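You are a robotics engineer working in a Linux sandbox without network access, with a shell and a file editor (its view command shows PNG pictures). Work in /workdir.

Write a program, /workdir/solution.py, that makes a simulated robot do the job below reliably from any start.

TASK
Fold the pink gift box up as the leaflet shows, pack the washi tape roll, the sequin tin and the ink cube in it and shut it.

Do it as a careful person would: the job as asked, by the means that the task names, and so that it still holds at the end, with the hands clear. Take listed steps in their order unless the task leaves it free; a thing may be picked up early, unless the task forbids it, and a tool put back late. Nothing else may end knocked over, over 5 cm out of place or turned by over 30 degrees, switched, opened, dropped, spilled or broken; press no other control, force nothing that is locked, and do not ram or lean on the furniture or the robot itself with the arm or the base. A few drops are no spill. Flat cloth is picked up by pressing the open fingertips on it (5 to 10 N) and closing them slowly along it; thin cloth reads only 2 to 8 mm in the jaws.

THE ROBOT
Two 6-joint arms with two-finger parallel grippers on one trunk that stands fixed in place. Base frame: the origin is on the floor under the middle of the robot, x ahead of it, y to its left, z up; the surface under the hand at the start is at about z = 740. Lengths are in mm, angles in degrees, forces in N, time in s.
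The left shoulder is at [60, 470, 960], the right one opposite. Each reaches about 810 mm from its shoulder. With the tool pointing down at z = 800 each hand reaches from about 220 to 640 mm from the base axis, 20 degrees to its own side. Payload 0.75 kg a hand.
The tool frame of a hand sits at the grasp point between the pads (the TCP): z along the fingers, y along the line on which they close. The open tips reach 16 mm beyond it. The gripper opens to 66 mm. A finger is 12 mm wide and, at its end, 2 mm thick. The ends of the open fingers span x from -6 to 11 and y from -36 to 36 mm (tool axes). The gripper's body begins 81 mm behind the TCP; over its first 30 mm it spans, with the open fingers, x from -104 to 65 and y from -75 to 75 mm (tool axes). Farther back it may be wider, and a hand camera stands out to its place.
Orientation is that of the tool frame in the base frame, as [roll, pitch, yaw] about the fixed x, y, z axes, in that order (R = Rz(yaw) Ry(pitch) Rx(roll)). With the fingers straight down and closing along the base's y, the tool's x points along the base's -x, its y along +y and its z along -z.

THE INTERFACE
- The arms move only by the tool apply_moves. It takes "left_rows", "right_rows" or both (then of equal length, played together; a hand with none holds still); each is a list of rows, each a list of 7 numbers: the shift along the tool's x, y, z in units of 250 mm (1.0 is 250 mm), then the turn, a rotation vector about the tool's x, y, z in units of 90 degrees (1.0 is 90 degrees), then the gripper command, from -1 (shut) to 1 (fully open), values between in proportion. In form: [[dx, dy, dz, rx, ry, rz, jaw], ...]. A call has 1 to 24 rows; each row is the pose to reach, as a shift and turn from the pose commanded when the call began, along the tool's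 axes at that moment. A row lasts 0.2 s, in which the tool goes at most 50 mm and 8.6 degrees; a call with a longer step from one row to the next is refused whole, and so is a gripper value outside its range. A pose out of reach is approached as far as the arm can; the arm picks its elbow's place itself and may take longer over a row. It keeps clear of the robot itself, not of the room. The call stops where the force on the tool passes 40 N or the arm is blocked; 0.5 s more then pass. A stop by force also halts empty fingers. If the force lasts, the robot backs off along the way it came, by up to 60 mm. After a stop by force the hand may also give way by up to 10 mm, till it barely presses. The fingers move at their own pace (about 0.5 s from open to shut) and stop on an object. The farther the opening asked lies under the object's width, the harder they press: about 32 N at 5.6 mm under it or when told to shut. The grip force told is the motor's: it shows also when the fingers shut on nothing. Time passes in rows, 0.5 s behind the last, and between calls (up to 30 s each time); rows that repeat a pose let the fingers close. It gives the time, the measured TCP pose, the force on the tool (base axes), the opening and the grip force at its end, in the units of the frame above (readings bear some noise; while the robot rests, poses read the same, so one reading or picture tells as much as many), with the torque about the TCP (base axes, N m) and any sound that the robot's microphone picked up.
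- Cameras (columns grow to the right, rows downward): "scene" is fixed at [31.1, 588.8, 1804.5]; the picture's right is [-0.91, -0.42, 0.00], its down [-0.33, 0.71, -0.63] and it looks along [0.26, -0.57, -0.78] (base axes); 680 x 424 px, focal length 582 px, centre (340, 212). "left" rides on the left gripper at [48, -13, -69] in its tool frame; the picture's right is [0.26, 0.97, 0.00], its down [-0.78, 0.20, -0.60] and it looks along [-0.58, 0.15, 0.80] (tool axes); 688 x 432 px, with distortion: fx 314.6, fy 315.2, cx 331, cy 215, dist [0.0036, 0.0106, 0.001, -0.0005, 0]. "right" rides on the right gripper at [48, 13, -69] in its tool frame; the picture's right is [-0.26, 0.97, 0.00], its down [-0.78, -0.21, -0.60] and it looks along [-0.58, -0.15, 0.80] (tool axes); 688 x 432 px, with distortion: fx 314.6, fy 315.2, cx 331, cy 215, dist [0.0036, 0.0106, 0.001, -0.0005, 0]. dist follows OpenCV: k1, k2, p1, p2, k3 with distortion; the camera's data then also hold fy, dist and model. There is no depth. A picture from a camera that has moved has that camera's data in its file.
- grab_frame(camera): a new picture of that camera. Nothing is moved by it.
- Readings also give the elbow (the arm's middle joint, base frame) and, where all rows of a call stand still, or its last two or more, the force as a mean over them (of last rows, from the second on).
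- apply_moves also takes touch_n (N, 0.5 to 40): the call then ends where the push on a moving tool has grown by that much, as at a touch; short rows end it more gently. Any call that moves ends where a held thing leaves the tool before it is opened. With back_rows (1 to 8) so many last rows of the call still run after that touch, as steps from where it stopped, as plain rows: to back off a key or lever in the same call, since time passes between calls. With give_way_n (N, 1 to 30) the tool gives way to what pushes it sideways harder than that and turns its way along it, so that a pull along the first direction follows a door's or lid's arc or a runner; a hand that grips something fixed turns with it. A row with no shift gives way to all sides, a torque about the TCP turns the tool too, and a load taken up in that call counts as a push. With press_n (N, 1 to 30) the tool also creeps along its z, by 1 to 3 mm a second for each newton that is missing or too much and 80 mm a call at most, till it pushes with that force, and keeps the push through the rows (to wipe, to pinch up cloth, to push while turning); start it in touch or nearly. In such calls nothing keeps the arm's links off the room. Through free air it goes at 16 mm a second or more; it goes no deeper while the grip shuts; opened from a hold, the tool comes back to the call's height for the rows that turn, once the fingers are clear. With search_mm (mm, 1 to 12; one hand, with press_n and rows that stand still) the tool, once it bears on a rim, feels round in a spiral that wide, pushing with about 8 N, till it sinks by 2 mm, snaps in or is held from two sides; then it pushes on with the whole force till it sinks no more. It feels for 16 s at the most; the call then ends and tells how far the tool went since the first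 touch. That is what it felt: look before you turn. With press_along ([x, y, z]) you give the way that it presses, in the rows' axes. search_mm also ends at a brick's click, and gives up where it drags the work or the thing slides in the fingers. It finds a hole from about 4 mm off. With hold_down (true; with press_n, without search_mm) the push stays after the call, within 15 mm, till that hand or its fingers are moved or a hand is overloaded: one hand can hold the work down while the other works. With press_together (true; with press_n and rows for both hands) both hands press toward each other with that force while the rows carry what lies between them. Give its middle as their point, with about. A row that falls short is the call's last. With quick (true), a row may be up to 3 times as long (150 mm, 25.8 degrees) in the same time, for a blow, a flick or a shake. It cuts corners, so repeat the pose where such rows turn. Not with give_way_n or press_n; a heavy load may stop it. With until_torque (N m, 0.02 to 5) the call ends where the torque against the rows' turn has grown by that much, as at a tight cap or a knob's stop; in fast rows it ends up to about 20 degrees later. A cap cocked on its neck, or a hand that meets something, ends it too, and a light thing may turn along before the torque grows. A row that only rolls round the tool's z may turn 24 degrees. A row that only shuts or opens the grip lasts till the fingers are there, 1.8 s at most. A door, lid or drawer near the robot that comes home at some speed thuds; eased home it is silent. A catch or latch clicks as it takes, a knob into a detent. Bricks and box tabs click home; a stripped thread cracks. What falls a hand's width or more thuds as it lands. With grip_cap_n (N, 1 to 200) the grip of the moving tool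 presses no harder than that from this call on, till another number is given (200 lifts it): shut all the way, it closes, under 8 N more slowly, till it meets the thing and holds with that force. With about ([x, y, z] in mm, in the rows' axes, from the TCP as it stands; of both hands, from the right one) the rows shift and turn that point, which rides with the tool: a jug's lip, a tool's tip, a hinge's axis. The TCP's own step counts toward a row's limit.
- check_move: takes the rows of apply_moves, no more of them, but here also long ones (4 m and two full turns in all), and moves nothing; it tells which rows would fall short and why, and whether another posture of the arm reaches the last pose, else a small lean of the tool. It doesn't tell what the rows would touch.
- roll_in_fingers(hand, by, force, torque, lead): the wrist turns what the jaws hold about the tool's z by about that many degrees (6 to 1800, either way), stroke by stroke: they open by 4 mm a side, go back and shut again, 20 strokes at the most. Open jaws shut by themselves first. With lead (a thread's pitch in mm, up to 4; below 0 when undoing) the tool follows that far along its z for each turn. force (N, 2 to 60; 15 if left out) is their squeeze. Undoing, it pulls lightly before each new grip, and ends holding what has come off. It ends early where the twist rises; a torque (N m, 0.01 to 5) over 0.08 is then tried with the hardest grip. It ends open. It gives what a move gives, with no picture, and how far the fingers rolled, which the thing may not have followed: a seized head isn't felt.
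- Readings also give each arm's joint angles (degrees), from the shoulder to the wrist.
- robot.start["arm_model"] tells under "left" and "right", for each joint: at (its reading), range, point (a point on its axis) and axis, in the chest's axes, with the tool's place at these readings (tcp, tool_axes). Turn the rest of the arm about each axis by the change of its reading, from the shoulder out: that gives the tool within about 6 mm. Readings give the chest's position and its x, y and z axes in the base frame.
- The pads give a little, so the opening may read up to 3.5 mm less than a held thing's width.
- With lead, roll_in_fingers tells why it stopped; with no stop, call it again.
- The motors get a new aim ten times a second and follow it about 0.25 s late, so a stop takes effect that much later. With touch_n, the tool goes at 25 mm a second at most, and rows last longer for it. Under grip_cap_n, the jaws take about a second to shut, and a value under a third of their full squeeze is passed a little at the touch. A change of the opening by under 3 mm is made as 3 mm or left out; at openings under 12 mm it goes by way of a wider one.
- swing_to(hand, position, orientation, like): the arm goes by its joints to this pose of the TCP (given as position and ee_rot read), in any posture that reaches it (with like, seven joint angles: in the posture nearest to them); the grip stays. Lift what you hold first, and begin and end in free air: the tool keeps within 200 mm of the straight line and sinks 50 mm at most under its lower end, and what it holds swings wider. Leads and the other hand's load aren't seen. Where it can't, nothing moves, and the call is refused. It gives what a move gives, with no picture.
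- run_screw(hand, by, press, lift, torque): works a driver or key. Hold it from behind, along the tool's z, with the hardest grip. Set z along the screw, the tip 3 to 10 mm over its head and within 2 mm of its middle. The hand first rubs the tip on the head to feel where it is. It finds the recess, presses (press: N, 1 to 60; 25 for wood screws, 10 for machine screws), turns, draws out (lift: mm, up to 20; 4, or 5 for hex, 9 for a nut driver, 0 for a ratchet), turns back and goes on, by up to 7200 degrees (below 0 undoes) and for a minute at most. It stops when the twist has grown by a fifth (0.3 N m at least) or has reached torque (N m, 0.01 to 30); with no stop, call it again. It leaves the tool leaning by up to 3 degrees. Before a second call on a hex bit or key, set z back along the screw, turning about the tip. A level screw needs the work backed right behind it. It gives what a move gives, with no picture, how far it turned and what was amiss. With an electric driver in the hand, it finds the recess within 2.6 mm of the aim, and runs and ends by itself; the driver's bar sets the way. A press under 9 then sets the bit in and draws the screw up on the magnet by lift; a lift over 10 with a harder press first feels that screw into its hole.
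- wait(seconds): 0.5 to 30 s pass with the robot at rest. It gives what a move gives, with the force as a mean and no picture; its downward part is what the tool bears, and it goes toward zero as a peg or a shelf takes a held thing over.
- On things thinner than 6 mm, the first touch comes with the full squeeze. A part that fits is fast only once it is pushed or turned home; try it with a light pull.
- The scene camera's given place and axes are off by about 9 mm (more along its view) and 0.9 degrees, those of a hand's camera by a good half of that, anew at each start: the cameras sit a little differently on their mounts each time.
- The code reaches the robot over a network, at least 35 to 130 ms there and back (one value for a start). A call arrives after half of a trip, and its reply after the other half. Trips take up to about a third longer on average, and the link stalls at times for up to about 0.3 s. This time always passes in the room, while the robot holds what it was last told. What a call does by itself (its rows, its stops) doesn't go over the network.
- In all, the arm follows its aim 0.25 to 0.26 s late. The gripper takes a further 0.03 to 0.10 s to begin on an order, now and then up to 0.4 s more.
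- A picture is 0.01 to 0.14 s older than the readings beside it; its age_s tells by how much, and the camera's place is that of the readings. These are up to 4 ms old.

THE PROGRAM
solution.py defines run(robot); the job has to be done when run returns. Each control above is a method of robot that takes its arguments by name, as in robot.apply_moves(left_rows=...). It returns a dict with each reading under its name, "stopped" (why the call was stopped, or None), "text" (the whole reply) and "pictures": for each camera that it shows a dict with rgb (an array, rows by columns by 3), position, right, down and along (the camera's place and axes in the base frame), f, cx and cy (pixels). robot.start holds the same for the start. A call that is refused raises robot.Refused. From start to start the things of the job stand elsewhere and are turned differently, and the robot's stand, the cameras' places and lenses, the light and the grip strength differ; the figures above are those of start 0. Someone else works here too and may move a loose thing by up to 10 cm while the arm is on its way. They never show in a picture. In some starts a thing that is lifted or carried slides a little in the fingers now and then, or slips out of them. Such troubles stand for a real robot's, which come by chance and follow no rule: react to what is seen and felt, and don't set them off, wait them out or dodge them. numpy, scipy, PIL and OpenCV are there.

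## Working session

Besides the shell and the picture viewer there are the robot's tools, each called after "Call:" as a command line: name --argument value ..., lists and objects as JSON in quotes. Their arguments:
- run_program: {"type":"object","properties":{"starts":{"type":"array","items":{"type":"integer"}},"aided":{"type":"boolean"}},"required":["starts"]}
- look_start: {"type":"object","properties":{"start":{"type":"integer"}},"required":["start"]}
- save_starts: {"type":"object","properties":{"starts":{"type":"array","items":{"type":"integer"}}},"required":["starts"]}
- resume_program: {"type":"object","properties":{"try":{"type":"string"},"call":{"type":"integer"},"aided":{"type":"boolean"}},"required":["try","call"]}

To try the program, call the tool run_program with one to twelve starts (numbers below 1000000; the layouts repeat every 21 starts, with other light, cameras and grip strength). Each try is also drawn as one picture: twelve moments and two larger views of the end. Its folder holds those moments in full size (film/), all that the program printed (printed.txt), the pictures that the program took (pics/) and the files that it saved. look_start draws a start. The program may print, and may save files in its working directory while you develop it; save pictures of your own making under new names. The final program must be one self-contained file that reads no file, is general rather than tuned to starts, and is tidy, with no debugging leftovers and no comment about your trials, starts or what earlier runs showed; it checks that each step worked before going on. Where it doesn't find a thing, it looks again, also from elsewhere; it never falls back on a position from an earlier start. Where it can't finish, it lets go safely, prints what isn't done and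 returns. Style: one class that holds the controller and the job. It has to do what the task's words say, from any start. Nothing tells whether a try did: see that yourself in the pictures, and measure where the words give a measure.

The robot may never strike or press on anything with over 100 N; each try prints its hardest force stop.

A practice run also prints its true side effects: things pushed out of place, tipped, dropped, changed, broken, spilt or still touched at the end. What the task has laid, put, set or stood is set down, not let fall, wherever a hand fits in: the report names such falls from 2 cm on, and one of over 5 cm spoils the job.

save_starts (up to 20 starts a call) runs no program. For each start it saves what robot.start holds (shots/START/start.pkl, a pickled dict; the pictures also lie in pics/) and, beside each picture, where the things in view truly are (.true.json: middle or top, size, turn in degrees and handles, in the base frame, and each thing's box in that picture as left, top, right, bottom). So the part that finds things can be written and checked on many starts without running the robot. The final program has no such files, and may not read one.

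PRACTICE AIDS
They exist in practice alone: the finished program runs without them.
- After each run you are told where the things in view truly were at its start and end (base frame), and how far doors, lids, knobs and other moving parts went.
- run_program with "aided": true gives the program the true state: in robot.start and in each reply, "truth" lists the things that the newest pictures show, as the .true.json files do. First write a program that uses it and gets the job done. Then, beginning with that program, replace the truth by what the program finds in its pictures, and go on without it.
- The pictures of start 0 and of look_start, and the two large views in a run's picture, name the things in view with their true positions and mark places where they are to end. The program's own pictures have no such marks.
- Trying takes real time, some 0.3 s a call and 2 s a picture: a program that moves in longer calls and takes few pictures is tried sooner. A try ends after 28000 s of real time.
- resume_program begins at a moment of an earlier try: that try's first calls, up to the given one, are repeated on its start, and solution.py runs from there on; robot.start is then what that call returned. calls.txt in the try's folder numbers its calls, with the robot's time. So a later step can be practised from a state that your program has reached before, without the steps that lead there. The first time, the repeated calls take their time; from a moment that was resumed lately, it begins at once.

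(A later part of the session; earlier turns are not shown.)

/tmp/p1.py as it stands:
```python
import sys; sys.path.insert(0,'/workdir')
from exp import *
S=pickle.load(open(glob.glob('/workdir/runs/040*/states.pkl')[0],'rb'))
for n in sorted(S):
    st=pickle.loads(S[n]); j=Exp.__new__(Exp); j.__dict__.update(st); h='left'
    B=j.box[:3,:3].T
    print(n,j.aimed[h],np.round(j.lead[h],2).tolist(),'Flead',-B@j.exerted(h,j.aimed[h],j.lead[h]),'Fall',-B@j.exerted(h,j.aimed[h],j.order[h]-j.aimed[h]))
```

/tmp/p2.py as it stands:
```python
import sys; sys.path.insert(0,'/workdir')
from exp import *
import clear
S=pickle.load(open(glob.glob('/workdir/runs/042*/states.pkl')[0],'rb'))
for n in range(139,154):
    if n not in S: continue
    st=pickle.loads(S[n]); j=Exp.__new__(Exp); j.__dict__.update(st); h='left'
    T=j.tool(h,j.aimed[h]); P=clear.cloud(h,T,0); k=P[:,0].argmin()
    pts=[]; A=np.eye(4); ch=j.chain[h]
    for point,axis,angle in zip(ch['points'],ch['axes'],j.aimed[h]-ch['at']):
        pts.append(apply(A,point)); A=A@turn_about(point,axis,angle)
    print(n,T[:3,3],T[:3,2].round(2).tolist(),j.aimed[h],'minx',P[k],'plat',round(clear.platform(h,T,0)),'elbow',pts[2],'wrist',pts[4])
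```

View /workdir/v/a.png

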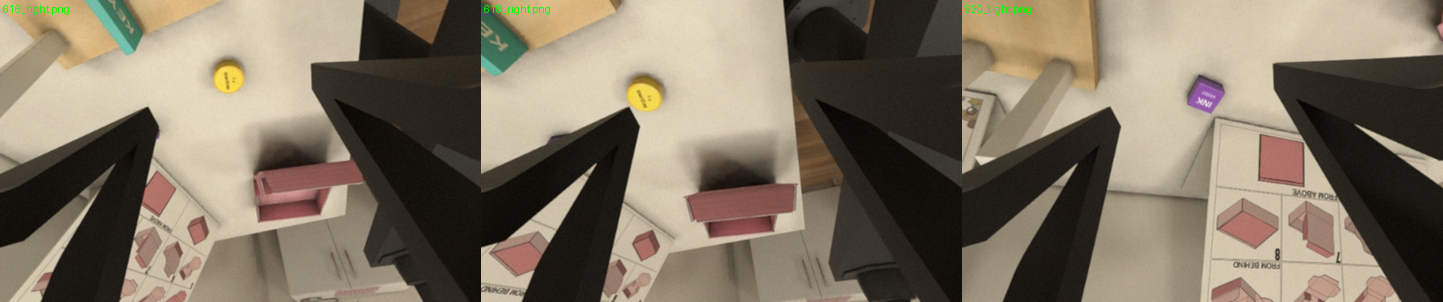

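```bash
cd /workdir && ls && cmp solution.py main_088.py && echo same && wc -l p1.py p2.py main.py main_088.py && diff main_088.py main.py
```

```text
V.pkl
__pycache__
an1.pkl
an1.py
an10.py
an11.py
an12.py
an13.py
an14.py
an15.py
an16.py
an17.py
an2.py
an3.py
an4.py
an5.py
an6.py
an7.py
an8.py
an9.py
build.sh
chk.py
cl1.py
clear.py
core.py
cs.py
dev.py
dev2.py
dist.py
droptest.py
dry.py
dry2.py
e022.py
exp.py
f1.py
f2.py
f3.py
f4.py
f5.py
feas.py
geo.py
it.py
it2.py
job.py
job_075.py
job_table_order.py
kin.py
lg.py
main.py
main_081.py
main_087.py
main_088.py
off.py
old_solution_075.py
p1.py
p1_081.py
p1_087.py
p1_088.py
p2.py
p2_081.py
p2_087.py
p2_088.py
pf.py
pics
probe.py
reach.py
rect.py
runs
s_ears.py
seq.py
sheet.py
shots
sm.py
solution.py
st_cal.pkl
start0
t1.py
t2.py
t3.py
t4.py
t5.py
t6.py
tab.py
tab2.py
ti.py
ti2.py
ti3.py
ti4.py
tm.py
tmpl.py
top.py
tr.sh
v
vis.py
vt.py
vt2.py
vt3.py
wrapper.py
x_pinch.py
same
   643 p1.py
  1181 p2.py
  1824 main.py
  1806 main_088.py
  5454 total
90a91,94
> def on_plane(x, y, yaw):
>     return pose((x, y, 0), rot(Z, yaw))
> 
> 
92c96
<     return pose((x, y, TABLE_Z), rot(Z, yaw))
---
>     return shifted(on_plane(x, y, yaw), TABLE_Z * Z)
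526c530
< def fit_box(views, cameras, place, angles, free, lost):
---
> def fit_box(views, cameras, place, angles, free, lost, base):
529,530c533,534
<     A lost box is sought all round its last place. Gives the place, the angles, and the share of the
<     edges in view that were found.
---
>     A lost box is sought all round its last place; base is the panel that lies on the table. Gives the
>     box's pose, the angles, and the share of the edges in view that were found.
534a539,542
>     def standing(x):
>         folded = stacked(dict(zip(CREASES, x[3:])))
>         return on_table(*x[:3]) @ inv(folded[NAMES.index(base)]) @ folded
> 
536c544
<         folded = on_table(*x[:3]) @ stacked(dict(zip(CREASES, x[3:])))
---
>         folded = standing(x)
577c585
<     return x[:3], dict(zip(CREASES, x[3:])), share
---
>     return standing(x)[0], dict(zip(CREASES, x[3:])), share
611,612c619,620
< def find_thing(view, camera, thing, level):
<     """The place (x, y, yaw) of a thing that stands at a height over the table, or None."""
---
> def find_thing(view, camera, thing):
>     """The place (x, y, yaw) of a thing that stands on the plane z = 0, or None."""
614,615c622,623
<     corners, best = thing_corners(thing) + level * Z, (0.55, None)
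<     core = [(x, y, level + THING_HEIGHT) for x in (-8, 0, 8) for y in (-8, 0, 8)]
---
>     corners, best = thing_corners(thing), (0.55, None)
>     core = [(x, y, THING_HEIGHT) for x in (-8, 0, 8) for y in (-8, 0, 8)]
619c627
<         depth = (TABLE_Z + level + THING_HEIGHT / 2 - camera[2, 3]) / min(ray[2], -1e-3)
---
>         depth = (THING_HEIGHT / 2 - camera[2, 3]) / min(ray[2], -1e-3)
624c632
<             pixels = project(view, apply(inv(camera) @ on_table(*place), corners))
---
>             pixels = project(view, apply(inv(camera) @ on_plane(*place), corners))
632c640
<             hollow = sample(mask, project(view, apply(inv(camera) @ on_table(*place), core))).mean() < 0.3
---
>             hollow = sample(mask, project(view, apply(inv(camera) @ on_plane(*place), core))).mean() < 0.3
1016c1024
<     def fit(self, views, creases=(), lost=False):
---
>     def fit(self, views, creases=(), lost=False, base="floor"):
1020c1028
<         place, angles, share = fit_box(views, cameras, place_of(self.box), self.angles, free, lost)
---
>         box, angles, share = fit_box(views, cameras, place_of(self.box), self.angles, free, lost, base)
1022c1030
<             self.box = on_table(*place)
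---
>             self.box = box
1030c1038
<         """Find the box's place and its creases anew; the named ones may have gone anywhere."""
---
>         """Find the box and its creases anew; the named ones may have gone anywhere, and it may have tipped back."""
1036c1044,1045
<                 if self.fit(views, creases) or self.fit(views, creases, lost=True):
---
>                 if (self.fit(views, creases) or self.fit(views, creases, lost=True)
>                         or self.locked and self.fit(views, LID, base="back")):
1086c1095
<         self.move(speed=50, **{hand: [T] + 3 * [Stop(T, -push * Z)] + [Stop(T, -push * Z, firm=(push, push + 3))]})
---
>         self.move(speed=20, **{hand: [T] + 3 * [Stop(T, -push * Z)] + [Stop(T, -push * Z, firm=(push, push + 3))]})
1267c1276
<             return Stop(shifted(T, outward * opening / 2), push, opening)
---
>             return Stop(shifted(T, outward * (opening + clear) / 2), push, opening)
1493,1494c1502,1503
<     def in_box(self, place):
<         return apply(inv(self.box), np.r_[place[:2], TABLE_Z])[:2]
---
>     def in_box(self, stand):
>         return (inv(self.box) @ stand)[:2, 3]
1497,1501c1506,1514
<         """Where a picture shows a thing standing: its place, and whether that is in the box."""
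<         for level in (CARD, 0.0):
<             place = find_thing(view, self.camera(view), THINGS[name], level)
<             if place is not None and (np.abs(self.in_box(place)) < (78, 68)).all() == (level > 0):
<                 return place, level > 0
---
>         """The pose in which a picture shows a thing, on the card or the table, and whether that is in the box."""
>         for panel, low, high in (("floor", -68, 68), ("back", -200, -68)):
>             plane = self.panel(panel) @ pose(CARD * Z)
>             place = find_thing(view, inv(plane) @ self.camera(view), THINGS[name])
>             if place is not None and abs(place[0]) < 78 and low < place[1] < high:
>                 return plane @ on_plane(*place), panel == "floor"
>         place = find_thing(view, shifted(self.camera(view), -TABLE_Z * Z), THINGS[name])
>         if place is not None and (np.abs(self.in_box(on_table(*place))) > (78, 68)).any():
>             return on_table(*place), False
1505c1518
<         """Look over the table and into the box for a thing: its place, whether it is inside, and the picture."""
---
>         """Look over the table and into the box for a thing: its pose, whether it is inside, and the picture."""
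1510,1512c1523,1525
<             place, inside = self.spot_thing(view, name)
<             if place is not None:
<                 return place, inside, view
---
>             stand, inside = self.spot_thing(view, name)
>             if stand is not None:
>                 return stand, inside, view
1515,1516c1528,1529
<     def crowding(self, view, place, heading):
<         """The share of the open fingers' landing places that a picture shows to be taken."""
---
>     def crowding(self, view, stand):
>         """The share of the open fingers' landing places, to both sides of a pose, that a picture shows to be taken."""
1518c1531
<         pixels = project(view, apply(inv(self.camera(view)) @ on_table(*place[:2], heading), spots))
---
>         pixels = project(view, apply(inv(self.camera(view)) @ stand, spots))
1556c1569,1570
<         place, inside, view = self.search(name)
---
>         stand, inside, view = self.search(name)
>         place = place_of(stand)
1558c1572
<             self.packed[name] = self.in_box(place)
---
>             self.packed[name] = self.in_box(stand)
1560a1575,1577
>         def turned(heading):
>             return stand @ on_plane(0, 0, heading - place_of(stand)[2])
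> 
1562c1579
<             return finger_at(aim(heading, lean), apply(on_table(*place[:2], heading), (2, 0, 6 + CARD * inside)))
---
>             return turned(heading) @ finger_at(aim(0, lean), (2, 0, 6))
1575c1592
<                     + 1500 * self.crowding(view, place, way[0]) * (not inside))
---
>                     + 1500 * self.crowding(view, turned(way[0])) * (stand[2, 3] < TABLE_Z + 1))
1582,1583c1599,1600
<         near, inside = self.spot_thing(self.look("right"), name)
<         if near is None or np.linalg.norm((near - place)[:2]) > 20:
---
>         stand, _ = self.spot_thing(self.look("right"), name)
>         if stand is None or np.linalg.norm((place_of(stand) - place)[:2]) > 20:
1585,1586c1602
<         heading += (near[2] - place[2] + 45) % 90 - 45 if thing.square else 0
<         place = near
---
>         heading += (place_of(stand)[2] - place[2] + 45) % 90 - 45 if thing.square else 0
1609c1625
<             place, inside = self.spot_thing(view, name)
---
>             stand, inside = self.spot_thing(view, name)
1611c1627
<                 self.packed[name] = self.in_box(place)
---
>                 self.packed[name] = self.in_box(stand)
1689c1705
<         return (np.abs(place_of(self.box) - place) < within).all()
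---
>         return (np.abs(place_of(self.box) - place) < within).all() and self.box[2, 2] > cos(5)
1794a1811,1812
>             if self.clicks < 2:
>                 print("Not confirmed: the front wall stands, but its tabs were not heard to click home.")
```

```bash
cd /workdir && sed -n 1,420p p2.py
```

```text
# ---------------------------------------------------------------- the job

TABLE_MIDDLE = (410, 40, 0)  # where to look when the box is not in view
# Between which x the box stands for work on its walls, and where (x, y, yaw) for the later steps.
FOR_NEAR, FOR_FAR, FOR_BOTH, FOR_ANY = (412, 442), (384, 414), (400, 428), (388, 438)
FOR_WINGS, FOR_FLAP, FOR_PACKING = (420, 30, -24), (410, 10, 0), (395, 25, -12)
RANGES = dict(side=(0, 110), ear=(-60, 120), front=(0, 100), rim=(0, 100), inner=(0, 100),
              back=(0, 95), lid=(-10, 100), wing=(-10, 120), flap=(-10, 120))
SIDES, WINGS = ("near side", "far side"), ("near wing", "far wing")
EARS = ("near front ear", "near back ear", "far front ear", "far back ear")
FRONT, LID = ("front", "rim", "inner"), ("back", "lid")
WALLED = dict.fromkeys(SIDES + FRONT + EARS[::2], 90.0)  # the creases that the locked front wall fixes


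class Failed(Exception):
    """A step of the job that could not be done."""


class GiftBoxJob:
    """Drives the two soft arms, keeps track of the box and does the job step by step."""

    def __init__(self, robot):
        self.robot = robot
        self.chain = {hand: arm_chain(robot.start, hand) for hand in HANDS}
        self.offset = {hand: np.zeros(6) for hand in HANDS}
        self.mount = dict(MOUNT)
        self.jaw = {hand: robot.start[hand + "_opening"] for hand in HANDS}
        self.stiction = {hand: STICTION.copy() for hand in HANDS}
        self.lead = {hand: np.zeros(6) for hand in HANDS}
        self.load = {hand: np.zeros(6) for hand in HANDS}
        self.q, self.aimed, self.order = {}, {}, {}
        self.box, self.angles = None, dict(FLAT)
        self.handle = None  # the left tool in the box frame, while it holds the front wall
        self.carrying = self.locked = False
        self.eased = set()  # creases that have had their first bend
        self.packed = {}  # the things in the box, and where they stand in it
        self.tries, self.clicks = Counter(), 0
        self.read(robot.start)
        for hand in HANDS:
            self.anchor(hand)

    # ------------------------------------------------------------ the arms

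    def read(self, reply):
        self.reply = reply
        self.clicks += reply.get("text", "").count("click")
        for hand in HANDS:
            R = Rotation.from_euler("xyz", reply[hand + "_ee_rot"], degrees=True).as_matrix()
            told = np.array(reply[hand + "_joint angles"])[JOINTS]
            q, miss = inverse(self.chain[hand], pose(reply[hand + "_position"], R), told)
            self.q[hand] = q if miss < 1 and np.abs(q - told).max() < 1 else told

    def wait(self, seconds):
        self.read(self.robot.wait(seconds=seconds))

    def opening(self, hand):
        return self.reply[hand + "_opening"]

    def anchor(self, hand):
        """Take the arm to be resting, with the load that is planned for it, where it is read."""
        self.aimed[hand] = self.q[hand].copy()
        self.order[hand] = self.q[hand] + self.lead[hand] + self.strain(hand, self.q[hand], self.load[hand])

    def strain(self, hand, q, load):
        """How far the soft joints give under a force (N) and torque (N mm) at the tool."""
        return np.degrees(load @ forward(self.chain[hand], q)[1] / 1000 / STIFFNESS)

    def exerted(self, hand, q, strain):
        """The force at the tool for which the motors work when the joints give so far."""
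        J = forward(self.chain[hand], q)[1] * [[1], [1], [1], [100], [100], [100]]
        return np.linalg.solve(J @ J.T + 100 * np.eye(6), J @ (np.radians(strain) * STIFFNESS * 1000))[:3]

    def tool(self, hand, q=None):
        q = self.q[hand] if q is None else q
        return forward(self.chain[hand], q + self.offset[hand])[0]

    def joints_for(self, hand, goal, near=None):
        near = self.aimed[hand] if near is None else near
        q, miss = inverse(self.chain[hand], goal, near + self.offset[hand])
        return q - self.offset[hand], miss

    def effort(self, hand, path):
        """How hard a path is to follow from the best posture for its start, and that posture."""
        q, _ = self.joints_for(hand, path[0], np.array([55, 30, 70, 0, 40, 0.0]))
        poses = [blend(a, b, u) for a, b in zip(path, path[1:])
                 for u in np.linspace(0, 1, int(gap(a, b)[1] / 12) + 2)[1:]]
        body = hand_spheres(hand, 0)[12:]
        room = min((room_distance(apply(T, body[:, :3])) - body[:, 3]).min() for T in path)
        best = (np.inf, None)
        for flip in (0, 180, -180):
            for turn in (0, 360, -360):
                start = q * [1, 1, 1, 1, -1 if flip else 1, 1] + [0, 0, 0, flip, 0, turn - flip]
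                if np.abs(start).max() > 200 or start[4] < 0:
                    continue
                start, miss = self.joints_for(hand, path[0], start)
                cost, last = 0.3 * np.abs(start - self.aimed[hand]).sum() + abs(start[3]), start
                elbow, wrist = start[2], start[4]
                for goal in poses:
                    if miss > 3:
                        break
                    following, miss = self.joints_for(hand, goal, last)
                    cost, last = cost + np.abs(following - last).sum(), following
                    elbow, wrist = min(elbow, last[2]), min(wrist, last[4])
                cost += 8 * max(50 - elbow, 0) + 15 * max(15 - wrist, 0) + 60 * max(8 - room, 0)
                if miss <= 3 and cost < best[0]:
                    best = (cost, start)
        return best

    def choose(self, hand, choices, path_for, penalty=lambda choice: 0):
        """The choice whose path the arm follows most easily, and the posture to start in."""
        rated = [self.effort(hand, path_for(choice)) for choice in choices]
        best = np.argmin([cost + penalty(choice) for (cost, _), choice in zip(rated, choices)])
        if rated[best][1] is None:
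            raise Failed(f"the {hand} hand cannot reach {path_for(choices[0])[0][:3, 3].round()}")
        return choices[best], rated[best][1]

    def posture(self, hand, *path):
        return self.choose(hand, [path], list)[1]

    def plan(self, hand, path, speed):
        """Rows along a path: joint angles, the lead against friction, the load and the opening."""
        q, lead, load, jaw = self.aimed[hand], self.lead[hand], self.load[hand], self.jaw[hand]
        steps = []
        for goal, force, opening, firm in (p if isinstance(p, Stop) else Stop(p) for p in path):
            force, opening = np.r_[force, np.zeros(6)][:6], jaw if opening is None else opening
            first, here, u, stride = q, self.tool(hand, q), 0.0, 1.0
            while u < 1:
                v = min(1.0, u + stride)
                following, miss = ((first + (goal - first) * v, 0) if goal.ndim == 1 else
                                   self.joints_for(hand, blend(here, goal, v), q))
                distance, angle = gap(self.tool(hand, q), self.tool(hand, following))
                excess = max(distance / (0.2 * speed), angle / min(6.0, 0.08 * speed),
                             np.abs(following - q).max() / 10, abs(opening - jaw) * (v - u) / 16,
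                             np.linalg.norm((force - load)[:3]) * (v - u) / 4)
                if excess > 1 and v - u > 0.004:
                    stride = (v - u) / min(excess * 1.05, 4)
                    continue
                if miss > 8 or max(distance / 40, angle / 7.5) > 1:
                    raise Failed(f"the {hand} hand cannot reach {goal[:3, 3].round()}")
                lead = np.clip(lead + 12 * (following - q), -self.stiction[hand], self.stiction[hand])
                q, u, now = following, v, load + (force - load) * v
                if firm:
                    push = -self.exerted(hand, q, lead + self.strain(hand, q, now))[2]
                    now[2] += push - np.clip(push, *firm)
                last = steps[-1][2] if steps else self.load[hand]
                for share in np.linspace(0, 1, int(abs(now[2] - last[2]) / 6) + 2)[1:]:
                    steps.append((q, lead, last + (now - last) * share, jaw + (opening - jaw) * v))
                stride *= min(2, 0.95 / max(excess, 0.1))
            load, jaw = force, opening
        for i in range(len(steps) - 2, -1, -1):  # the gripper leaves out changes under 3 mm
            if abs(steps[i][3] - steps[i + 1][3]) < 3.2:
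                steps[i] = (*steps[i][:3], steps[i + 1][3])
        return steps

    def rows(self, hand, steps):
        """The rows of one call; the arm is then taken to aim at their end."""
        def ordered(order):
            return forward(self.chain[hand], order)[0]

        base, rows = inv(ordered(self.order[hand])), []
        for q, lead, load, jaw in steps:
            self.aimed[hand], self.lead[hand], self.load[hand], self.jaw[hand] = q, lead, load, jaw
            last, wanted = self.order[hand], q + lead + self.strain(hand, q, load)
            distance, angle = gap(ordered(last), ordered(wanted))
            self.order[hand] = last + (wanted - last) / max(1, distance / 46, angle / 8)
            step = base @ ordered(self.order[hand])
            rows.append([*step[:3, 3] / 250, *rotvec(step[:3, :3]) / 90,
                         min(jaw / 33 - 1, 1.0) if jaw >= 6 else -1.0])
        return rows

    def move(self, speed=140, jaw=None, free=True, rest=1, options=None, **paths):
        """Take one or both hands along their paths; fails where something stops them."""
        self.jaw.update(jaw or {})
        plans = {hand: self.plan(hand, path, speed) for hand, path in paths.items()}
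        count, first, slips, stopped = max(map(len, plans.values())) + rest, 0, 0, None
        while first < count and not stopped:
            rows = {hand + "_rows": self.rows(hand, (plan + plan[-1:] * count)[first:min(count, first + 24)])
                    for hand, plan in plans.items()}
            try:
                self.read(self.robot.apply_moves(**rows, **(options or {})))
                stopped = self.reply["stopped"] or ("out of reach" in self.reply["text"] and "out of reach")
            except self.robot.Refused as refusal:
                stopped = str(refusal)
            slipped = re.search(r"row (\d+).*left the tool", stopped or "")
            if slipped and not self.carrying and slips < 4:
                first, slips, stopped = first + max(int(slipped[1]) - 2, 0), slips + 1, None
                self.order.update({hand: self.q[hand].copy() for hand in plans})
            else:
                first += 24
        for hand in plans:
            if stopped:
                self.lead[hand], self.load[hand] = np.zeros(6), np.zeros(6)
            if stopped or (free and not self.load[hand].any()):
                self.anchor(hand)
        if stopped:
            raise Failed(stopped)

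    def settle(self, hand, goal, within):
        """Bring a hand accurately to a pose, aiming past it where the joints stick."""
        past, last = np.zeros(3), None
        for _ in range(5):
            distance, angle = gap(self.tool(hand), goal)
            if distance < within and angle < 1:
                break
            error = (goal - self.tool(hand))[:3, 3]
            if last is not None:
                stuck = (error * last > 0) & (np.abs(error) > 0.6 * np.abs(last))
                past = np.where(stuck, np.clip(past + error, -5, 5), 0)
            last, before = error, self.lead[hand]
            self.anchor(hand)
            self.move(speed=60, free=False, **{hand: [Stop(shifted(goal, past), self.load[hand])]})
            if not self.load[hand].any():
                turned = np.abs(self.lead[hand] - before) > 1.4 * self.stiction[hand]
                overshoot = (self.q[hand] - self.aimed[hand]) * np.sign(self.lead[hand]) * turned
                self.stiction[hand] = np.clip(self.stiction[hand] - 0.35 * overshoot, 0.3 * STICTION, 1.5 * STICTION)
                self.lead[hand] = np.clip(self.lead[hand], -self.stiction[hand], self.stiction[hand])
                self.anchor(hand)

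    def spheres(self, hand, q, opening):
        """Spheres that fill out a hand and its forearm, as their middles and radii."""
        model, T, chain = hand_spheres(hand, opening), self.tool(hand, q), self.chain[hand]
        elbow = chain["points"][2]
        for i in (1, 0):
            elbow = apply(turn_about(chain["points"][i], chain["axes"][i], q[i] - chain["at"][i]), elbow)
        if self.carrying and hand == "right":
            model = np.vstack([model, (3, 0, 12, 27)])
        forearm = np.linspace(apply(T, (0, 0, -200)), elbow, 6)[1:]
        return np.vstack([apply(T, model[:, :3]), forearm]), np.r_[model[:, 3], np.full(5, 38)]

    def clearances(self, hand, postures, opening):
        """A hand's least distances, in any of the postures, from the card, the room and the other hand."""
        other = OTHER[hand]
        theirs, sizes = self.spheres(other, self.aimed[other], self.jaw[other])
        points, radii = map(np.concatenate, zip(*(self.spheres(hand, q, opening) for q in postures)))
        card = card_distance(panel_poses(self.angles), apply(inv(self.box), points))
        room = np.minimum(room_distance(points), points[:, 2] - TABLE_Z)
        apart = (np.linalg.norm(points[:, None] - theirs, axis=2) - sizes).min(1)
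        return np.array([(distance - radii).min() for distance in (card, room, apart)])

    def route(self, hand, goal, opening):
        """Postures that lead to one, clear of everything: directly, or raised at either end."""
        def raised(q, lift):
            T = self.tool(hand, q)
            inward = unit((self.chain[hand]["points"][1] - T[:3, 3]) * (1, 1, 0))
            return self.joints_for(hand, shifted(T, lift * Z + inward * max(lift - 60, 0)), q)[0]

        start, best = self.aimed[hand], (-np.inf, None)
        needed = np.minimum(self.clearances(hand, [start, goal], opening) - 3, (22, 15, 25))
        for lifts in ((0, 0), (50, 0), (0, 50), (50, 50), (110, 50), (50, 110), (110, 110), (170, 110), (170, 170)):
            way = [start, raised(start, lifts[0]), raised(goal, lifts[1]), goal]
            postures = [q for a, b in zip(way, way[1:]) for q in np.linspace(a, b, int(np.abs(b - a).max() / 5) + 2)]
            spare = (self.clearances(hand, postures, opening) - needed).min()
            if spare > best[0]:
                best = (spare, [q for q, lift in zip(way[1:3], lifts) if lift] + [goal])
            if spare >= 0:
                break
        return best[1]

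    def swing(self, hand, posture, opening, *then):
        """Take a hand through free air to a posture, and on along a path."""
        way = self.route(hand, posture, max(opening, self.opening(hand)))
        self.move(speed=175, options=FULL_GRIP, **{hand: [Stop(q, jaw=opening) for q in way]})
        if then:
            self.move(**{hand: list(then)})

    def approach(self, hand, posture, opening, goal, within=1.5):
        """Swing to a posture, go on to a pose near the work and settle there."""
        self.swing(hand, posture, opening, goal)
        self.settle(hand, goal, within)

    def shut_on(self, hand, T, rest=4):
        self.move(rest=rest, options=FULL_GRIP, **{hand: [Stop(T, jaw=0)]})

    def withdraw(self, hand, distance=75):
        T = self.tool(hand)
        self.move(**{hand: [T, backed(T, distance)]})

    def park(self, hand):
        s = SIGN[hand]
        self.swing(hand, self.posture(hand, pose((330, s * 290, 980), aim(-s * 40, 15))), 66)

    def back_off(self):
        """After a mishap: ease off, loosen the fingers and draw the hands away from the work."""
        self.handle, self.carrying = None, False
        for hand in reversed(HANDS):
            T, opening = self.tool(hand), min(self.opening(hand) + 14, 66)
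            if self.box is None or T[2, 3] > TABLE_Z + 200:
                continue
            for way in ([backed(T, 60), shifted(backed(T, 60), 30 * Z)], [shifted(T, 60 * Z)]):
                try:
                    self.move(speed=80, options=FULL_GRIP, **{hand: [T, Stop(T, jaw=opening)] + way})
                    break
                except Failed:
                    T = self.tool(hand)

    # ------------------------------------------------------------ seeing

    def look(self, hand):
        view = analyse(self.robot.grab_frame(camera=hand)["pictures"][hand])
        return dict(view, hand=hand, q=self.q[hand], opening=self.opening(hand))

    def camera(self, view):
        if "hand" in view:
            return self.tool(view["hand"], view["q"]) @ self.mount[view["hand"]]
        return pose(view["position"], np.transpose([view["right"], view["down"], view["along"]]))

    def look_at(self, hand, target, heading, lean, distance, roll=0.0):
        """Take a picture of a point, from as near to the wanted place as the arm gets."""
        goal = viewpoint(hand, target, aim(heading, lean, roll), distance)
        shoulder = self.chain[hand]["points"][1]
        for _ in range(20):
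            wrist = apply(goal, (0, 0, -200)) - shoulder
            if 300 < np.linalg.norm(wrist) < 570:
                break
            goal = shifted(goal, 10 * unit(wrist * (1, 1, 0)) * np.sign(400 - np.linalg.norm(wrist)))
        self.swing(hand, self.posture(hand, goal), 66)
        return self.look(hand)

    def survey(self):
        """Find the flat blank and calibrate both arms on pictures of it."""
        views = [analyse(picture) for picture in self.robot.start["pictures"].values()]
        for _ in range(4):
            place, match = find_blank(views, [self.camera(view) for view in views])
            self.box, views = on_table(*place if match > 0.2 else TABLE_MIDDLE), []
            for hand in HANDS:
                s = SIGN[hand]
                self.park(OTHER[hand])
                for heading, lean, distance, roll, y in ((50, 12, 290, 0, -30), (55, 25, 270, 70, -20),
                                                         (55, 25, 270, -70, -20), (80, 35, 220, 0, -20),
                                                         (25, 20, 200, 20, 0)):
                    target = apply(self.box, (0, y - 45 * (s < 0), 0))
                    views.append(self.look_at(hand, target, -s * heading, lean, distance, s * roll))
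            if self.calibrate(views):
                return
        raise Failed("the flat box was not found")

    def calibrate(self, views):
        """Fit joint offsets, camera mounts and the blank's place to pictures; true if they all agree."""
        def adopt(x):
            for hand, part in zip(HANDS, x[:24].reshape(2, 12)):
                self.offset[hand], self.mount[hand] = part[:6], nudged(MOUNT[hand], part[6:])
            self.box = on_table(*x[24:])

        def poses(view):
            return inv(self.camera(view)) @ self.box @ flat

        def errors(x):
            adopt(x)
            return np.concatenate(
                [softened(misses(view, poses(view), f), scale) / 2 for view, f in zip(views, found)]
                + [softened(fingers[hand](self.mount[hand]), 0.5) for hand in HANDS] + [x[:24] / spread])

        flat, fingers, x = stacked(FLAT), {}, np.zeros(27)
        spread = np.tile([0.7, 0.7, 0.7, 2.5, 2.5, 2.5, 5, 5, 5, 0.5, 0.5, 0.5], 2)
        for k, hand in enumerate(HANDS):
            x[12 * k + 6:12 * k + 9], fingers[hand] = fit_mount(hand, [v for v in views if v["hand"] == hand])
        adopt(x)
        x[24:] = find_blank(views, [self.camera(view) for view in views])[0]
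        found = [lock_on(view, self.camera(view)) for view in views]
        for scale in (8, 2, 0.7, 0.7):
            x = least_squares(errors, x, max_nfev=8).x
            adopt(x)
            if scale < 1:
                found = [match_edges(view, poses(view), 4) for view in views]
        return all(np.sum(np.abs(misses(view, poses(view), f)) < 2) > 0.5 * f.sought + 10
                   for view, f in zip(views, found))

    def box_view(self, hand, heading, distance=290):
        """A picture of the box from the hand's own side."""
        s, raised = SIGN[hand], self.angles["back"] + self.angles["lid"]
        if raised < 15:
            target = (0, 25 * s, 10)
        else:
            target = (0, -100, 30) if raised < 60 and hand == "right" else (0, 0, 30)
        if raised >= 60:
            heading, distance = heading + 10, distance + 50
        return self.look_at(hand, apply(self.box, target), place_of(self.box)[2] - s * heading, 18, distance)

    def fit(self, views, creases=(), lost=False, base="floor"):
        """Fit the box to pictures; true if it matches them, and only then is the fit kept."""
        free = {name: RANGES[name.split()[-1]] for name in creases if not (self.locked and name in WALLED)}
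        cameras = [self.camera(view) for view in views]
        box, angles, share = fit_box(views, cameras, place_of(self.box), self.angles, free, lost, base)
        if share > 0.6:
            self.box = box
            self.angles = {name: float(np.clip(angles[name], *RANGES[name.split()[-1]])) for name in CREASES}
            self.angles.update(WALLED if self.locked else {})
            if self.handle is not None:
                self.handle = inv(self.box) @ self.tool("left")
        return share > 0.6

    def observe(self, creases=()):
        """Find the box and its creases anew; the named ones may have gone anywhere, and it may have tipped back."""
        for headings, distance in (((65, 100), 290), ((95, 60), 350), ((50, 110), 320), ((80, 80), 380)):
            hands = ("left", "right") if self.handle is None else ("right", "right")
            hands = sorted(hands, key=lambda hand: self.tool(hand)[2, 3])
            try:
                views = [self.box_view(*view, distance) for view in zip(hands, headings)]
                if (self.fit(views, creases) or self.fit(views, creases, lost=True)
                        or self.locked and self.fit(views, LID, base="back")):
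                    return
            except Failed as failure:
                print(f"Trying to look at the box: {failure}.")
                self.back_off()
            creases = CREASES
        raise Failed("the box was not found again")

    def glance(self, hand):
        """Check the box's place with a hand that is still looking at it; fails if the box was moved."""
        before = self.box
        if not self.fit([self.look(hand)]) or gap(before, self.box)[0] > 12:
            raise Failed("the box has moved")

    # ------------------------------------------------------------ places on the card

    def panel(self, name, angles=None):
        return self.box @ panel_poses({**self.angles, **(angles or {})})[name]
```

```bash
cd /workdir && sed -n 820,1181p p2.py; ls runs/101_start22/pics | tail -20
```

```text
        """Take a wing or the flap of the raised lid and turn it in, while the lid's creases give way so far."""
        start, rest = self.angles[name], sprung_back(top)

        def held(slant, angle, out=0.0):
            share = np.clip((angle - rest) / (top - rest), 0, 1)
            C = self.crease(name, along, {crease: self.angles[crease] - give * share for crease in LID})
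            return backed(self.holding(C, angle, reach, slant, back), out)

        slant, posture = self.choose("right", slants, lambda s: [held(s, start, 55)] + [
            held(s, a) for a in np.linspace(start, top, 6)])
        self.approach("right", posture, 30, held(slant, start))
        self.shut_on("right", held(slant, start), 3)
        for part in np.array_split(np.linspace(start, top, 16), 2):
            self.move(speed=110, right=[held(slant, a) for a in part])
        self.wait(5)
        self.angles[name] = rest
        self.move(speed=110, right=[held(slant, a) for a in np.linspace(top, rest, 6)]
                  + [Stop(held(slant, rest), jaw=22), held(slant, rest, 60)])

    def overbend_wing(self, name, top, width=37):
        """Hold a standing wing between its edge and its crease and turn it so far that it springs back upright."""
        C, start, rest = self.crease(name, -205), self.angles[name], sprung_back(top)

        def held(angle, out=0.0):
            return backed(self.holding(C, angle - 95, -11, 68, -Y, width / 2 - 1), out)

        self.approach("right", self.posture("right", held(start, 55), held(start), held(top)), width + 22, held(start))
        self.move(rest=5, options={"grip_cap_n": 14}, right=[Stop(held(start), jaw=0)])
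        for part in np.array_split(np.linspace(start, top, 12), 3):
            if self.opening("right") < width - 12:
                raise Failed("the wing slipped from the fingers")
            self.move(speed=90, right=[held(a) for a in part])
        self.wait(5)
        self.angles[name] = rest
        self.move(speed=90, right=[held(a) for a in np.linspace(top, rest, 5)])
        self.move(right=[Stop(held(rest), jaw=width + 22), held(rest, 55)], jaw={"right": width})

    # ------------------------------------------------------------ packing

    def in_box(self, stand):
        return (inv(self.box) @ stand)[:2, 3]

    def spot_thing(self, view, name):
        """The pose in which a picture shows a thing, on the card or the table, and whether that is in the box."""
        for panel, low, high in (("floor", -68, 68), ("back", -200, -68)):
            plane = self.panel(panel) @ pose(CARD * Z)
            place = find_thing(view, inv(plane) @ self.camera(view), THINGS[name])
            if place is not None and abs(place[0]) < 78 and low < place[1] < high:
                return plane @ on_plane(*place), panel == "floor"
        place = find_thing(view, shifted(self.camera(view), -TABLE_Z * Z), THINGS[name])
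        if place is not None and (np.abs(self.in_box(on_table(*place))) > (78, 68)).any():
            return on_table(*place), False
        return None, False

    def search(self, name):
        """Look over the table and into the box for a thing: its pose, whether it is inside, and the picture."""
        for x, y, heading, distance in ((430, -320, 85, 330), (330, -320, 85, 280), (570, -310, 30, 280),
                                        (300, -190, 70, 350), (540, -170, 45, 350), (430, -440, -50, 350),
                                        (*self.box[:2, 3], 60, 300), (540, 40, 55, 350), (300, 40, 75, 350)):
            view = self.look_at("right", np.array([x, y, TABLE_Z + 10]), heading, 12, distance)
            stand, inside = self.spot_thing(view, name)
            if stand is not None:
                return stand, inside, view
        raise Failed(f"the {name} was not found")

    def crowding(self, view, stand):
        """The share of the open fingers' landing places, to both sides of a pose, that a picture shows to be taken."""
        spots = [(x, side * y, 10) for x in (-8, 0, 8) for y in (30, 37, 44) for side in (-1, 1)]
        pixels = project(view, apply(inv(self.camera(view)) @ stand, spots))
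        return np.mean((sample(view["saturation"], pixels) > 0.25) * (sample(view["shown"], pixels) > 0.5))

    def free_spot(self, name):
        """The thing's own spot on the floor, or the nearest one that leaves room for it and the fingers."""
        thing = THINGS[name]
        spots = np.array([thing.spot] + [(x, y) for x in range(-34, 35, 4) for y in range(-24, 33, 4)], float)
        room = np.full(len(spots), 4.0)
        for other, there in self.packed.items():
            for x, radius in ((0, thing.width / 2), (thing.width / 2 + 8, 8), (-thing.width / 2 - 8, 8)):
                apart = np.linalg.norm(spots + (x, 0) - there, axis=1) - radius - THINGS[other].width / 2
                room = np.minimum(room, apart)
        return spots[np.argmax(room - 0.01 * np.linalg.norm(spots - thing.spot, axis=1))]

    def room_from_card(self, T, opening):
        """How far the right hand at a pose is from the card, its fingertips left aside."""
        spheres = np.delete(hand_spheres("right", opening), (0, 6), 0)
        middles = apply(inv(self.box) @ T, spheres[:, :3])
        return (card_distance(panel_poses(self.angles), middles) - spheres[:, 3]).min()

    def set_down(self, name, T):
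        """Carry the held thing to a pose of the tool, lower it till it stands and let it go."""
        self.swing("right", self.posture("right", shifted(T, 60 * Z), T), 0)
        self.settle("right", shifted(T, 55 * Z), 1.5)
        if not self.holds(name):
            raise Failed(f"the {name} slipped from the fingers")
        self.move(speed=50, right=[shifted(T, 4 * Z), Stop(shifted(T, -Z), -3 * Z)])
        self.carrying, wide = False, min(self.opening("right") + 11, 66)
        self.move(speed=70, right=[Stop(T, jaw=wide - 8), Stop(T, jaw=wide), T, shifted(T, 70 * Z)])

    def holds(self, name):
        return abs(self.opening("right") + 2 - THINGS[name].width) < 7

    def pack(self, name):
        """Take a thing from where it stands and set it down on its spot on the box's floor."""
        thing, spot = THINGS[name], self.free_spot(name)
        wide = min(thing.width + 20, 66)
        self.park("left")
        stand, inside, view = self.search(name)
        place = place_of(stand)
        if inside and self.tries[f"pack the {name}"] > 2:
            self.packed[name] = self.in_box(stand)
            return

        def turned(heading):
            return stand @ on_plane(0, 0, heading - place_of(stand)[2])

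        def grasp(heading, lean):
            return turned(heading) @ finger_at(aim(0, lean), (2, 0, 6))

        def laid(lean):
            return self.box @ finger_at(aim(90, lean), np.r_[spot, CARD + 6] + 2 * Y)

        def path_for(way):
            T, L = grasp(*way), laid(way[1])
            return [backed(T, 55), T, shifted(T, 150 * Z), shifted(L, 120 * Z), L]

        def penalty(way):
            towards_leaflet = max(place[0] + 38 * abs(sin(way[0])) - 595, 0)
            room = min(self.room_from_card(shifted(grasp(*way), lift * Z), wide) for lift in (0, 45))
            return (12 * way[1] + 2 * abs(way[0] - natural) + 20 * towards_leaflet + 50 * max(8 - room, 0)
                    + 1500 * self.crowding(view, turned(way[0])) * (stand[2, 3] < TABLE_Z + 1))

        natural = np.degrees(np.arctan2(place[1] + 470, place[0] - 60)) + 15
        turns = (place[2] - natural) % 90 - np.array([0, 90]) if thing.square else np.arange(-60, 61, 20)
        (heading, lean), posture = self.choose(
            "right", [(natural + turn, lean) for turn in turns for lean in (12, 20, 28, 36)], path_for, penalty)
        self.swing("right", posture, 66)
        stand, _ = self.spot_thing(self.look("right"), name)
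        if stand is None or np.linalg.norm((place_of(stand) - place)[:2]) > 20:
            raise Failed(f"the {name} has moved")
        heading += (place_of(stand)[2] - place[2] + 45) % 90 - 45 if thing.square else 0
        T = grasp(heading, lean)
        self.move(right=[Stop(shifted(T, 26 * Z), jaw=wide)])
        self.settle("right", shifted(T, 26 * Z), 1.5)
        self.move(speed=60, right=[T])
        self.settle("right", T, 1.5)
        self.shut_on("right", T)
        if not self.holds(name):
            raise Failed(f"the {name} was missed")
        self.carrying = True
        try:
            self.move(right=[shifted(T, 45 * Z)])
            self.set_down(name, laid(lean))
        except Failed:
            if self.carrying and self.holds(name):
                self.set_down(name, T)
            raise
        self.take_stock()

    def take_stock(self):
        """Look into the box for the things that stand in it."""
        view = self.look_at("right", apply(self.box, (0, 0, 10)), place_of(self.box)[2] + 70, 0, 250)
        for name in THINGS:
            stand, inside = self.spot_thing(view, name)
            if inside:
                self.packed[name] = self.in_box(stand)

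    # ------------------------------------------------------------ shutting

    def at_rim(self, y, z):
        return self.box @ finger_at(aim(-90, 45), (0, y, z))

    def pushing_lid(self, back, lid, clear=0.0):
        """The tool pose at which the shut fingers touch the lid's outside."""
        lean = np.interp(back + lid, (60, 120, 180), (55, 48, 40))
        reach = np.interp(back + lid, (60, 120, 150), (115, 95, 78))
        return self.touching("lid", {"back": back, "lid": lid}, self.box[:3, :3] @ aim(85, lean, 90),
                             (0, -116.6 - reach), clear)

    def astride_lid(self, lid, flap):
        """The tool pose with one finger on the lid and one on the outside of its flap."""
        angles = {"back": 90, "lid": lid, "flap": flap}
        P = self.panel("lid", angles)
        lower = apply(inv(P) @ self.panel("flap", angles), (0, -275.8, 0))
        span = np.array([0, np.sqrt(42 ** 2 - lower[2] ** 2), -lower[2]])
        return P @ finger_at(tool_axes(np.cross(X, span), span, -X), lower + span / 2)

    def pressing_lid(self, lid):
        R = self.box[:3, :3] @ aim(-90, 8, -90)
        return finger_at(R, apply(self.panel("lid", {"back": 90, "lid": lid}), (0, -214, 0)),
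                         -30 * np.sign(R[:, 1] @ self.box[:3, 1]))

    def behind_back(self, clear):
        return self.box @ finger_at(aim(90, 45), (0, -77 - clear, 33))

    def shut_lid(self):
        """Swing the lid over, bend its flap in above the rim and press the lid home."""
        back, lid, flap, inward = self.angles["back"], self.angles["lid"], self.angles["flap"], -self.box[:3, 1]
        rim, astride, behind = self.at_rim, self.astride_lid, self.behind_back
        self.approach("left", self.posture("left", rim(65, 110), rim(61, 52)), 0, rim(65, 58), 1)
        self.move(speed=40, left=[rim(65, 52), Stop(rim(65, 52), -12 * Z)])
        way = [self.pushing_lid(b, a) for b, a in ((back, lid), (60, 12), (78, 17), (90, 36), (90, 48), (90, 58))
               if b + a >= back + lid]
        first = self.pushing_lid(back, lid, 22)
        self.swing("right", self.posture("right", shifted(first, 30 * inward + 80 * Z), first, *way), 0,
                   shifted(first, 30 * inward), first)
        for T in way:
            self.move(speed=60, right=[T])
        self.angles.update(back=90, lid=58)
        self.move(speed=60, left=[rim(65, 52), rim(70, 60), rim(110, 90)])
        self.approach("left", self.posture("left", backed(astride(58, flap), 40), astride(78, 105)), 42,
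                      backed(astride(58, flap), 20))
        self.move(speed=50, left=[astride(58, flap), Stop(astride(66, flap), -Z)])
        self.angles.update(lid=66)
        self.move(right=[self.pushing_lid(90, 58, 20)])
        self.approach("right", self.posture("right", shifted(behind(25), 30 * Z), behind(0)), 60, behind(10))
        self.move(speed=40, right=[behind(0)])
        self.settle("right", behind(0), 1.5)
        self.move(speed=30, rest=2, left=[astride(68, 85), Stop(astride(70, 105), 2 * inward)])
        self.settle("left", astride(70, 105), 1.5)
        self.move(speed=30, rest=2, left=[Stop(astride(78, 102), 2 * inward - 2 * Z)])
        self.move(speed=50, left=[Stop(self.pressing_lid(78), -2 * Z, 60)])
        self.move(speed=40, rest=3, left=[Stop(self.pressing_lid(90), -5 * Z)], right=[behind(0), behind(4)])
        self.wait(5)
        self.move(speed=60, left=[self.pressing_lid(90), shifted(self.pressing_lid(90), 90 * Z)], right=[behind(50)])
        self.angles.update(back=88, lid=90, flap=88)

    def press_lid_home(self):
        """Press the lid, with its flap tucked in, down level with the rim."""
        def at(z):
            return self.box @ finger_at(aim(-90, 20, 90), (0, 35, z))

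        above = at(58 + 107 * sin(max(180 - self.angles["back"] - self.angles["lid"], 0)))
        self.approach("left", self.posture("left", backed(above, 40), at(46)), 0, above)
        self.move(speed=30, rest=2, left=[at(52), Stop(at(47), -3 * Z)])
        self.settle("left", at(46.5), 1)
        self.wait(4)
        self.move(speed=50, left=[at(50), at(110)])
        self.angles.update(back=88, lid=92)

    # ------------------------------------------------------------ the order of the work

    def is_at(self, place, *within):
        return (np.abs(place_of(self.box) - place) < within).all() and self.box[2, 2] > cos(5)

    def wall_steps(self):
        """The unfinished steps up to the locked front wall, as (title, creases it may move, action)."""
        def at(span, title, *step):
            move, (x, y, yaw) = f"move the box to {title}", place_of(self.box)
            there = span[0] < x < span[1] and abs(y - 48) < 15 and abs(yaw - 5) < 5
            if there or self.tries[move] > self.tries[title] + 1:
                return title, *step
            return move, (), lambda: self.bring((np.clip(x, span[0] + 14, span[1] - 14), 48, 5))

        a, spans = self.angles, {"near": FOR_NEAR, "far": FOR_FAR}
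        if not any(a[ear] > 45 for ear in EARS):
            for side in SIDES:
                title = f"lift the {side}"
                if a[side] < 17:
                    yield at(FOR_BOTH, title, [side], lambda: self.pinch_up(side, self.tries[title]))
            for side in reversed(SIDES):
                title, span = f"square the {side}", spans[side.split()[0]]
                if a[side] < 48:
                    yield at(span, f"stand the {side} up", [side], lambda: self.stand_side(side))
                if a[side] < 88.5 - self.tries[title]:
                    yield at(span, title, [side] + [ear for ear in EARS if PANELS[ear][0] == side],
                             lambda: self.press_side(side, min(155 + 3 * self.tries[title], 164)))
        if a["front"] < 60:
            for ear in EARS:
                title = f"fold the {ear} in"
                if a[ear] < 86 - 2 * self.tries[title] and a["front"] < 10:
                    yield at(spans[ear.split()[0]], title, [ear],
                             lambda: self.fold_ear(ear, min(157 + 3 * self.tries[title], 163)))
            title = "lift the inner wall"
            if a["front"] < 10 and a["rim"] + a["inner"] < 13:
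                yield at(FOR_ANY, title, ["rim"], lambda: self.pinch_up("rim", self.tries[title]))
            for side in SIDES:
                title = f"push the {side} upright"
                if a[side] < 88.5 - self.tries[title] and self.tries[title] < 3:
                    yield at(FOR_ANY, title, [side], lambda: self.press_side(side, 97))
        if a["front"] < 32:
            yield at(FOR_ANY, "raise the front wall", FRONT, self.raise_front)
        if a["front"] < 80 or a["rim"] + a["inner"] < 150:
            yield at(FOR_ANY, "roll the front wall over", FRONT, self.roll_front)
        yield "seat the tabs", FRONT, self.press_front_home

    def lid_steps(self):
        """The unfinished steps from the back wall to the shut lid."""
        def at(place, title, *step):
            if self.handle is None or not self.is_at(place, 10, 10, 4):
                return f"slide the box to {title}", LID, lambda: self.slide_to(place)
            return title, *step

        a = self.angles
        if a["back"] + a["lid"] < 20:
            yield at((415, 60, 0), "raise the back wall", LID, self.raise_back)
        if a["back"] + a["lid"] < 70:
            for wing in WINGS:
                if a[wing] < 55:
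                    yield at(FOR_WINGS, f"fold the {wing} in", [wing],
                             lambda: self.turn_leaf(wing, -205, 15, -Y, (55,), 122))
            for wing in WINGS:
                title = f"square the {wing}"
                if a[wing] < 86 - 2 * self.tries[title]:
                    yield at(FOR_WINGS, title, [wing],
                             lambda: self.overbend_wing(wing, min(158 + 3 * self.tries[title], 164)))
            if a["flap"] < 45:
                yield at(FOR_FLAP, "fold the flap in", [*LID, "flap"],
                         lambda: self.turn_leaf("flap", -10, 14, -X, range(10, 41, 10), 112, 12))
        if a["back"] + a["lid"] < 164:
            if not self.is_at(FOR_PACKING, 15, 15, 7):
                yield "slide the box to pack it", LID, lambda: self.slide_to(FOR_PACKING)
            if self.handle is not None:
                yield "let go of the box", LID, self.let_go_of_front
            for name in THINGS:
                if name not in self.packed:
                    yield f"pack the {name}", (), lambda: self.pack(name)
            yield "shut the lid", [*LID, "flap"], self.shut_lid
        if not self.tries["press the lid home"] or a["back"] + a["lid"] < 178 - self.tries["press the lid home"]:
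            yield "press the lid home", LID, self.press_lid_home

    def next_step(self):
        a = self.angles
        standing = a["front"] > 78 and a["rim"] + a["inner"] > 140
        self.locked |= standing and (self.clicks >= 2 or self.tries["seat the tabs"] >= 3)
        return next(self.lid_steps() if self.locked else self.wall_steps(), None)

    def take(self, title, creases, action):
        """Do one step, then look at what came of it."""
        try:
            action()
        except Failed as failure:
            print(f"Trying to {title}: {failure}.")
            self.back_off()
        self.tries[title] += 1
        self.observe(creases)

    def work(self):
        title = "find the box"
        try:
            if self.box is None:
                self.survey()
                self.observe()
            while step := self.next_step():
                title = step[0]
                if self.tries[title] >= 9:
                    raise Failed("it did not work in nine tries")
                self.take(*step)
            print("The box is folded, packed and shut.")
            if self.clicks < 2:
                print("Not confirmed: the front wall stands, but its tabs were not heard to click home.")
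        except Failed as failure:
            print(f"Not done: {title}, and the steps after it ({failure}).")
            self.back_off()
        for hand in HANDS:
            try:
                self.park(hand)
            except Failed as failure:
                print(f"The {hand} hand could not be parked ({failure}).")


def run(robot):
    GiftBoxJob(robot).work()
673_right.json
673_right.png
676_right.json
676_right.png
678_left.json
678_left.png
681_right.json
681_right.png
683_right.json
683_right.png
686_right.json
686_right.png
688_right.json
688_right.png
690_right.json
690_right.png
693_right.json
693_right.png
695_left.json
695_left.png
```

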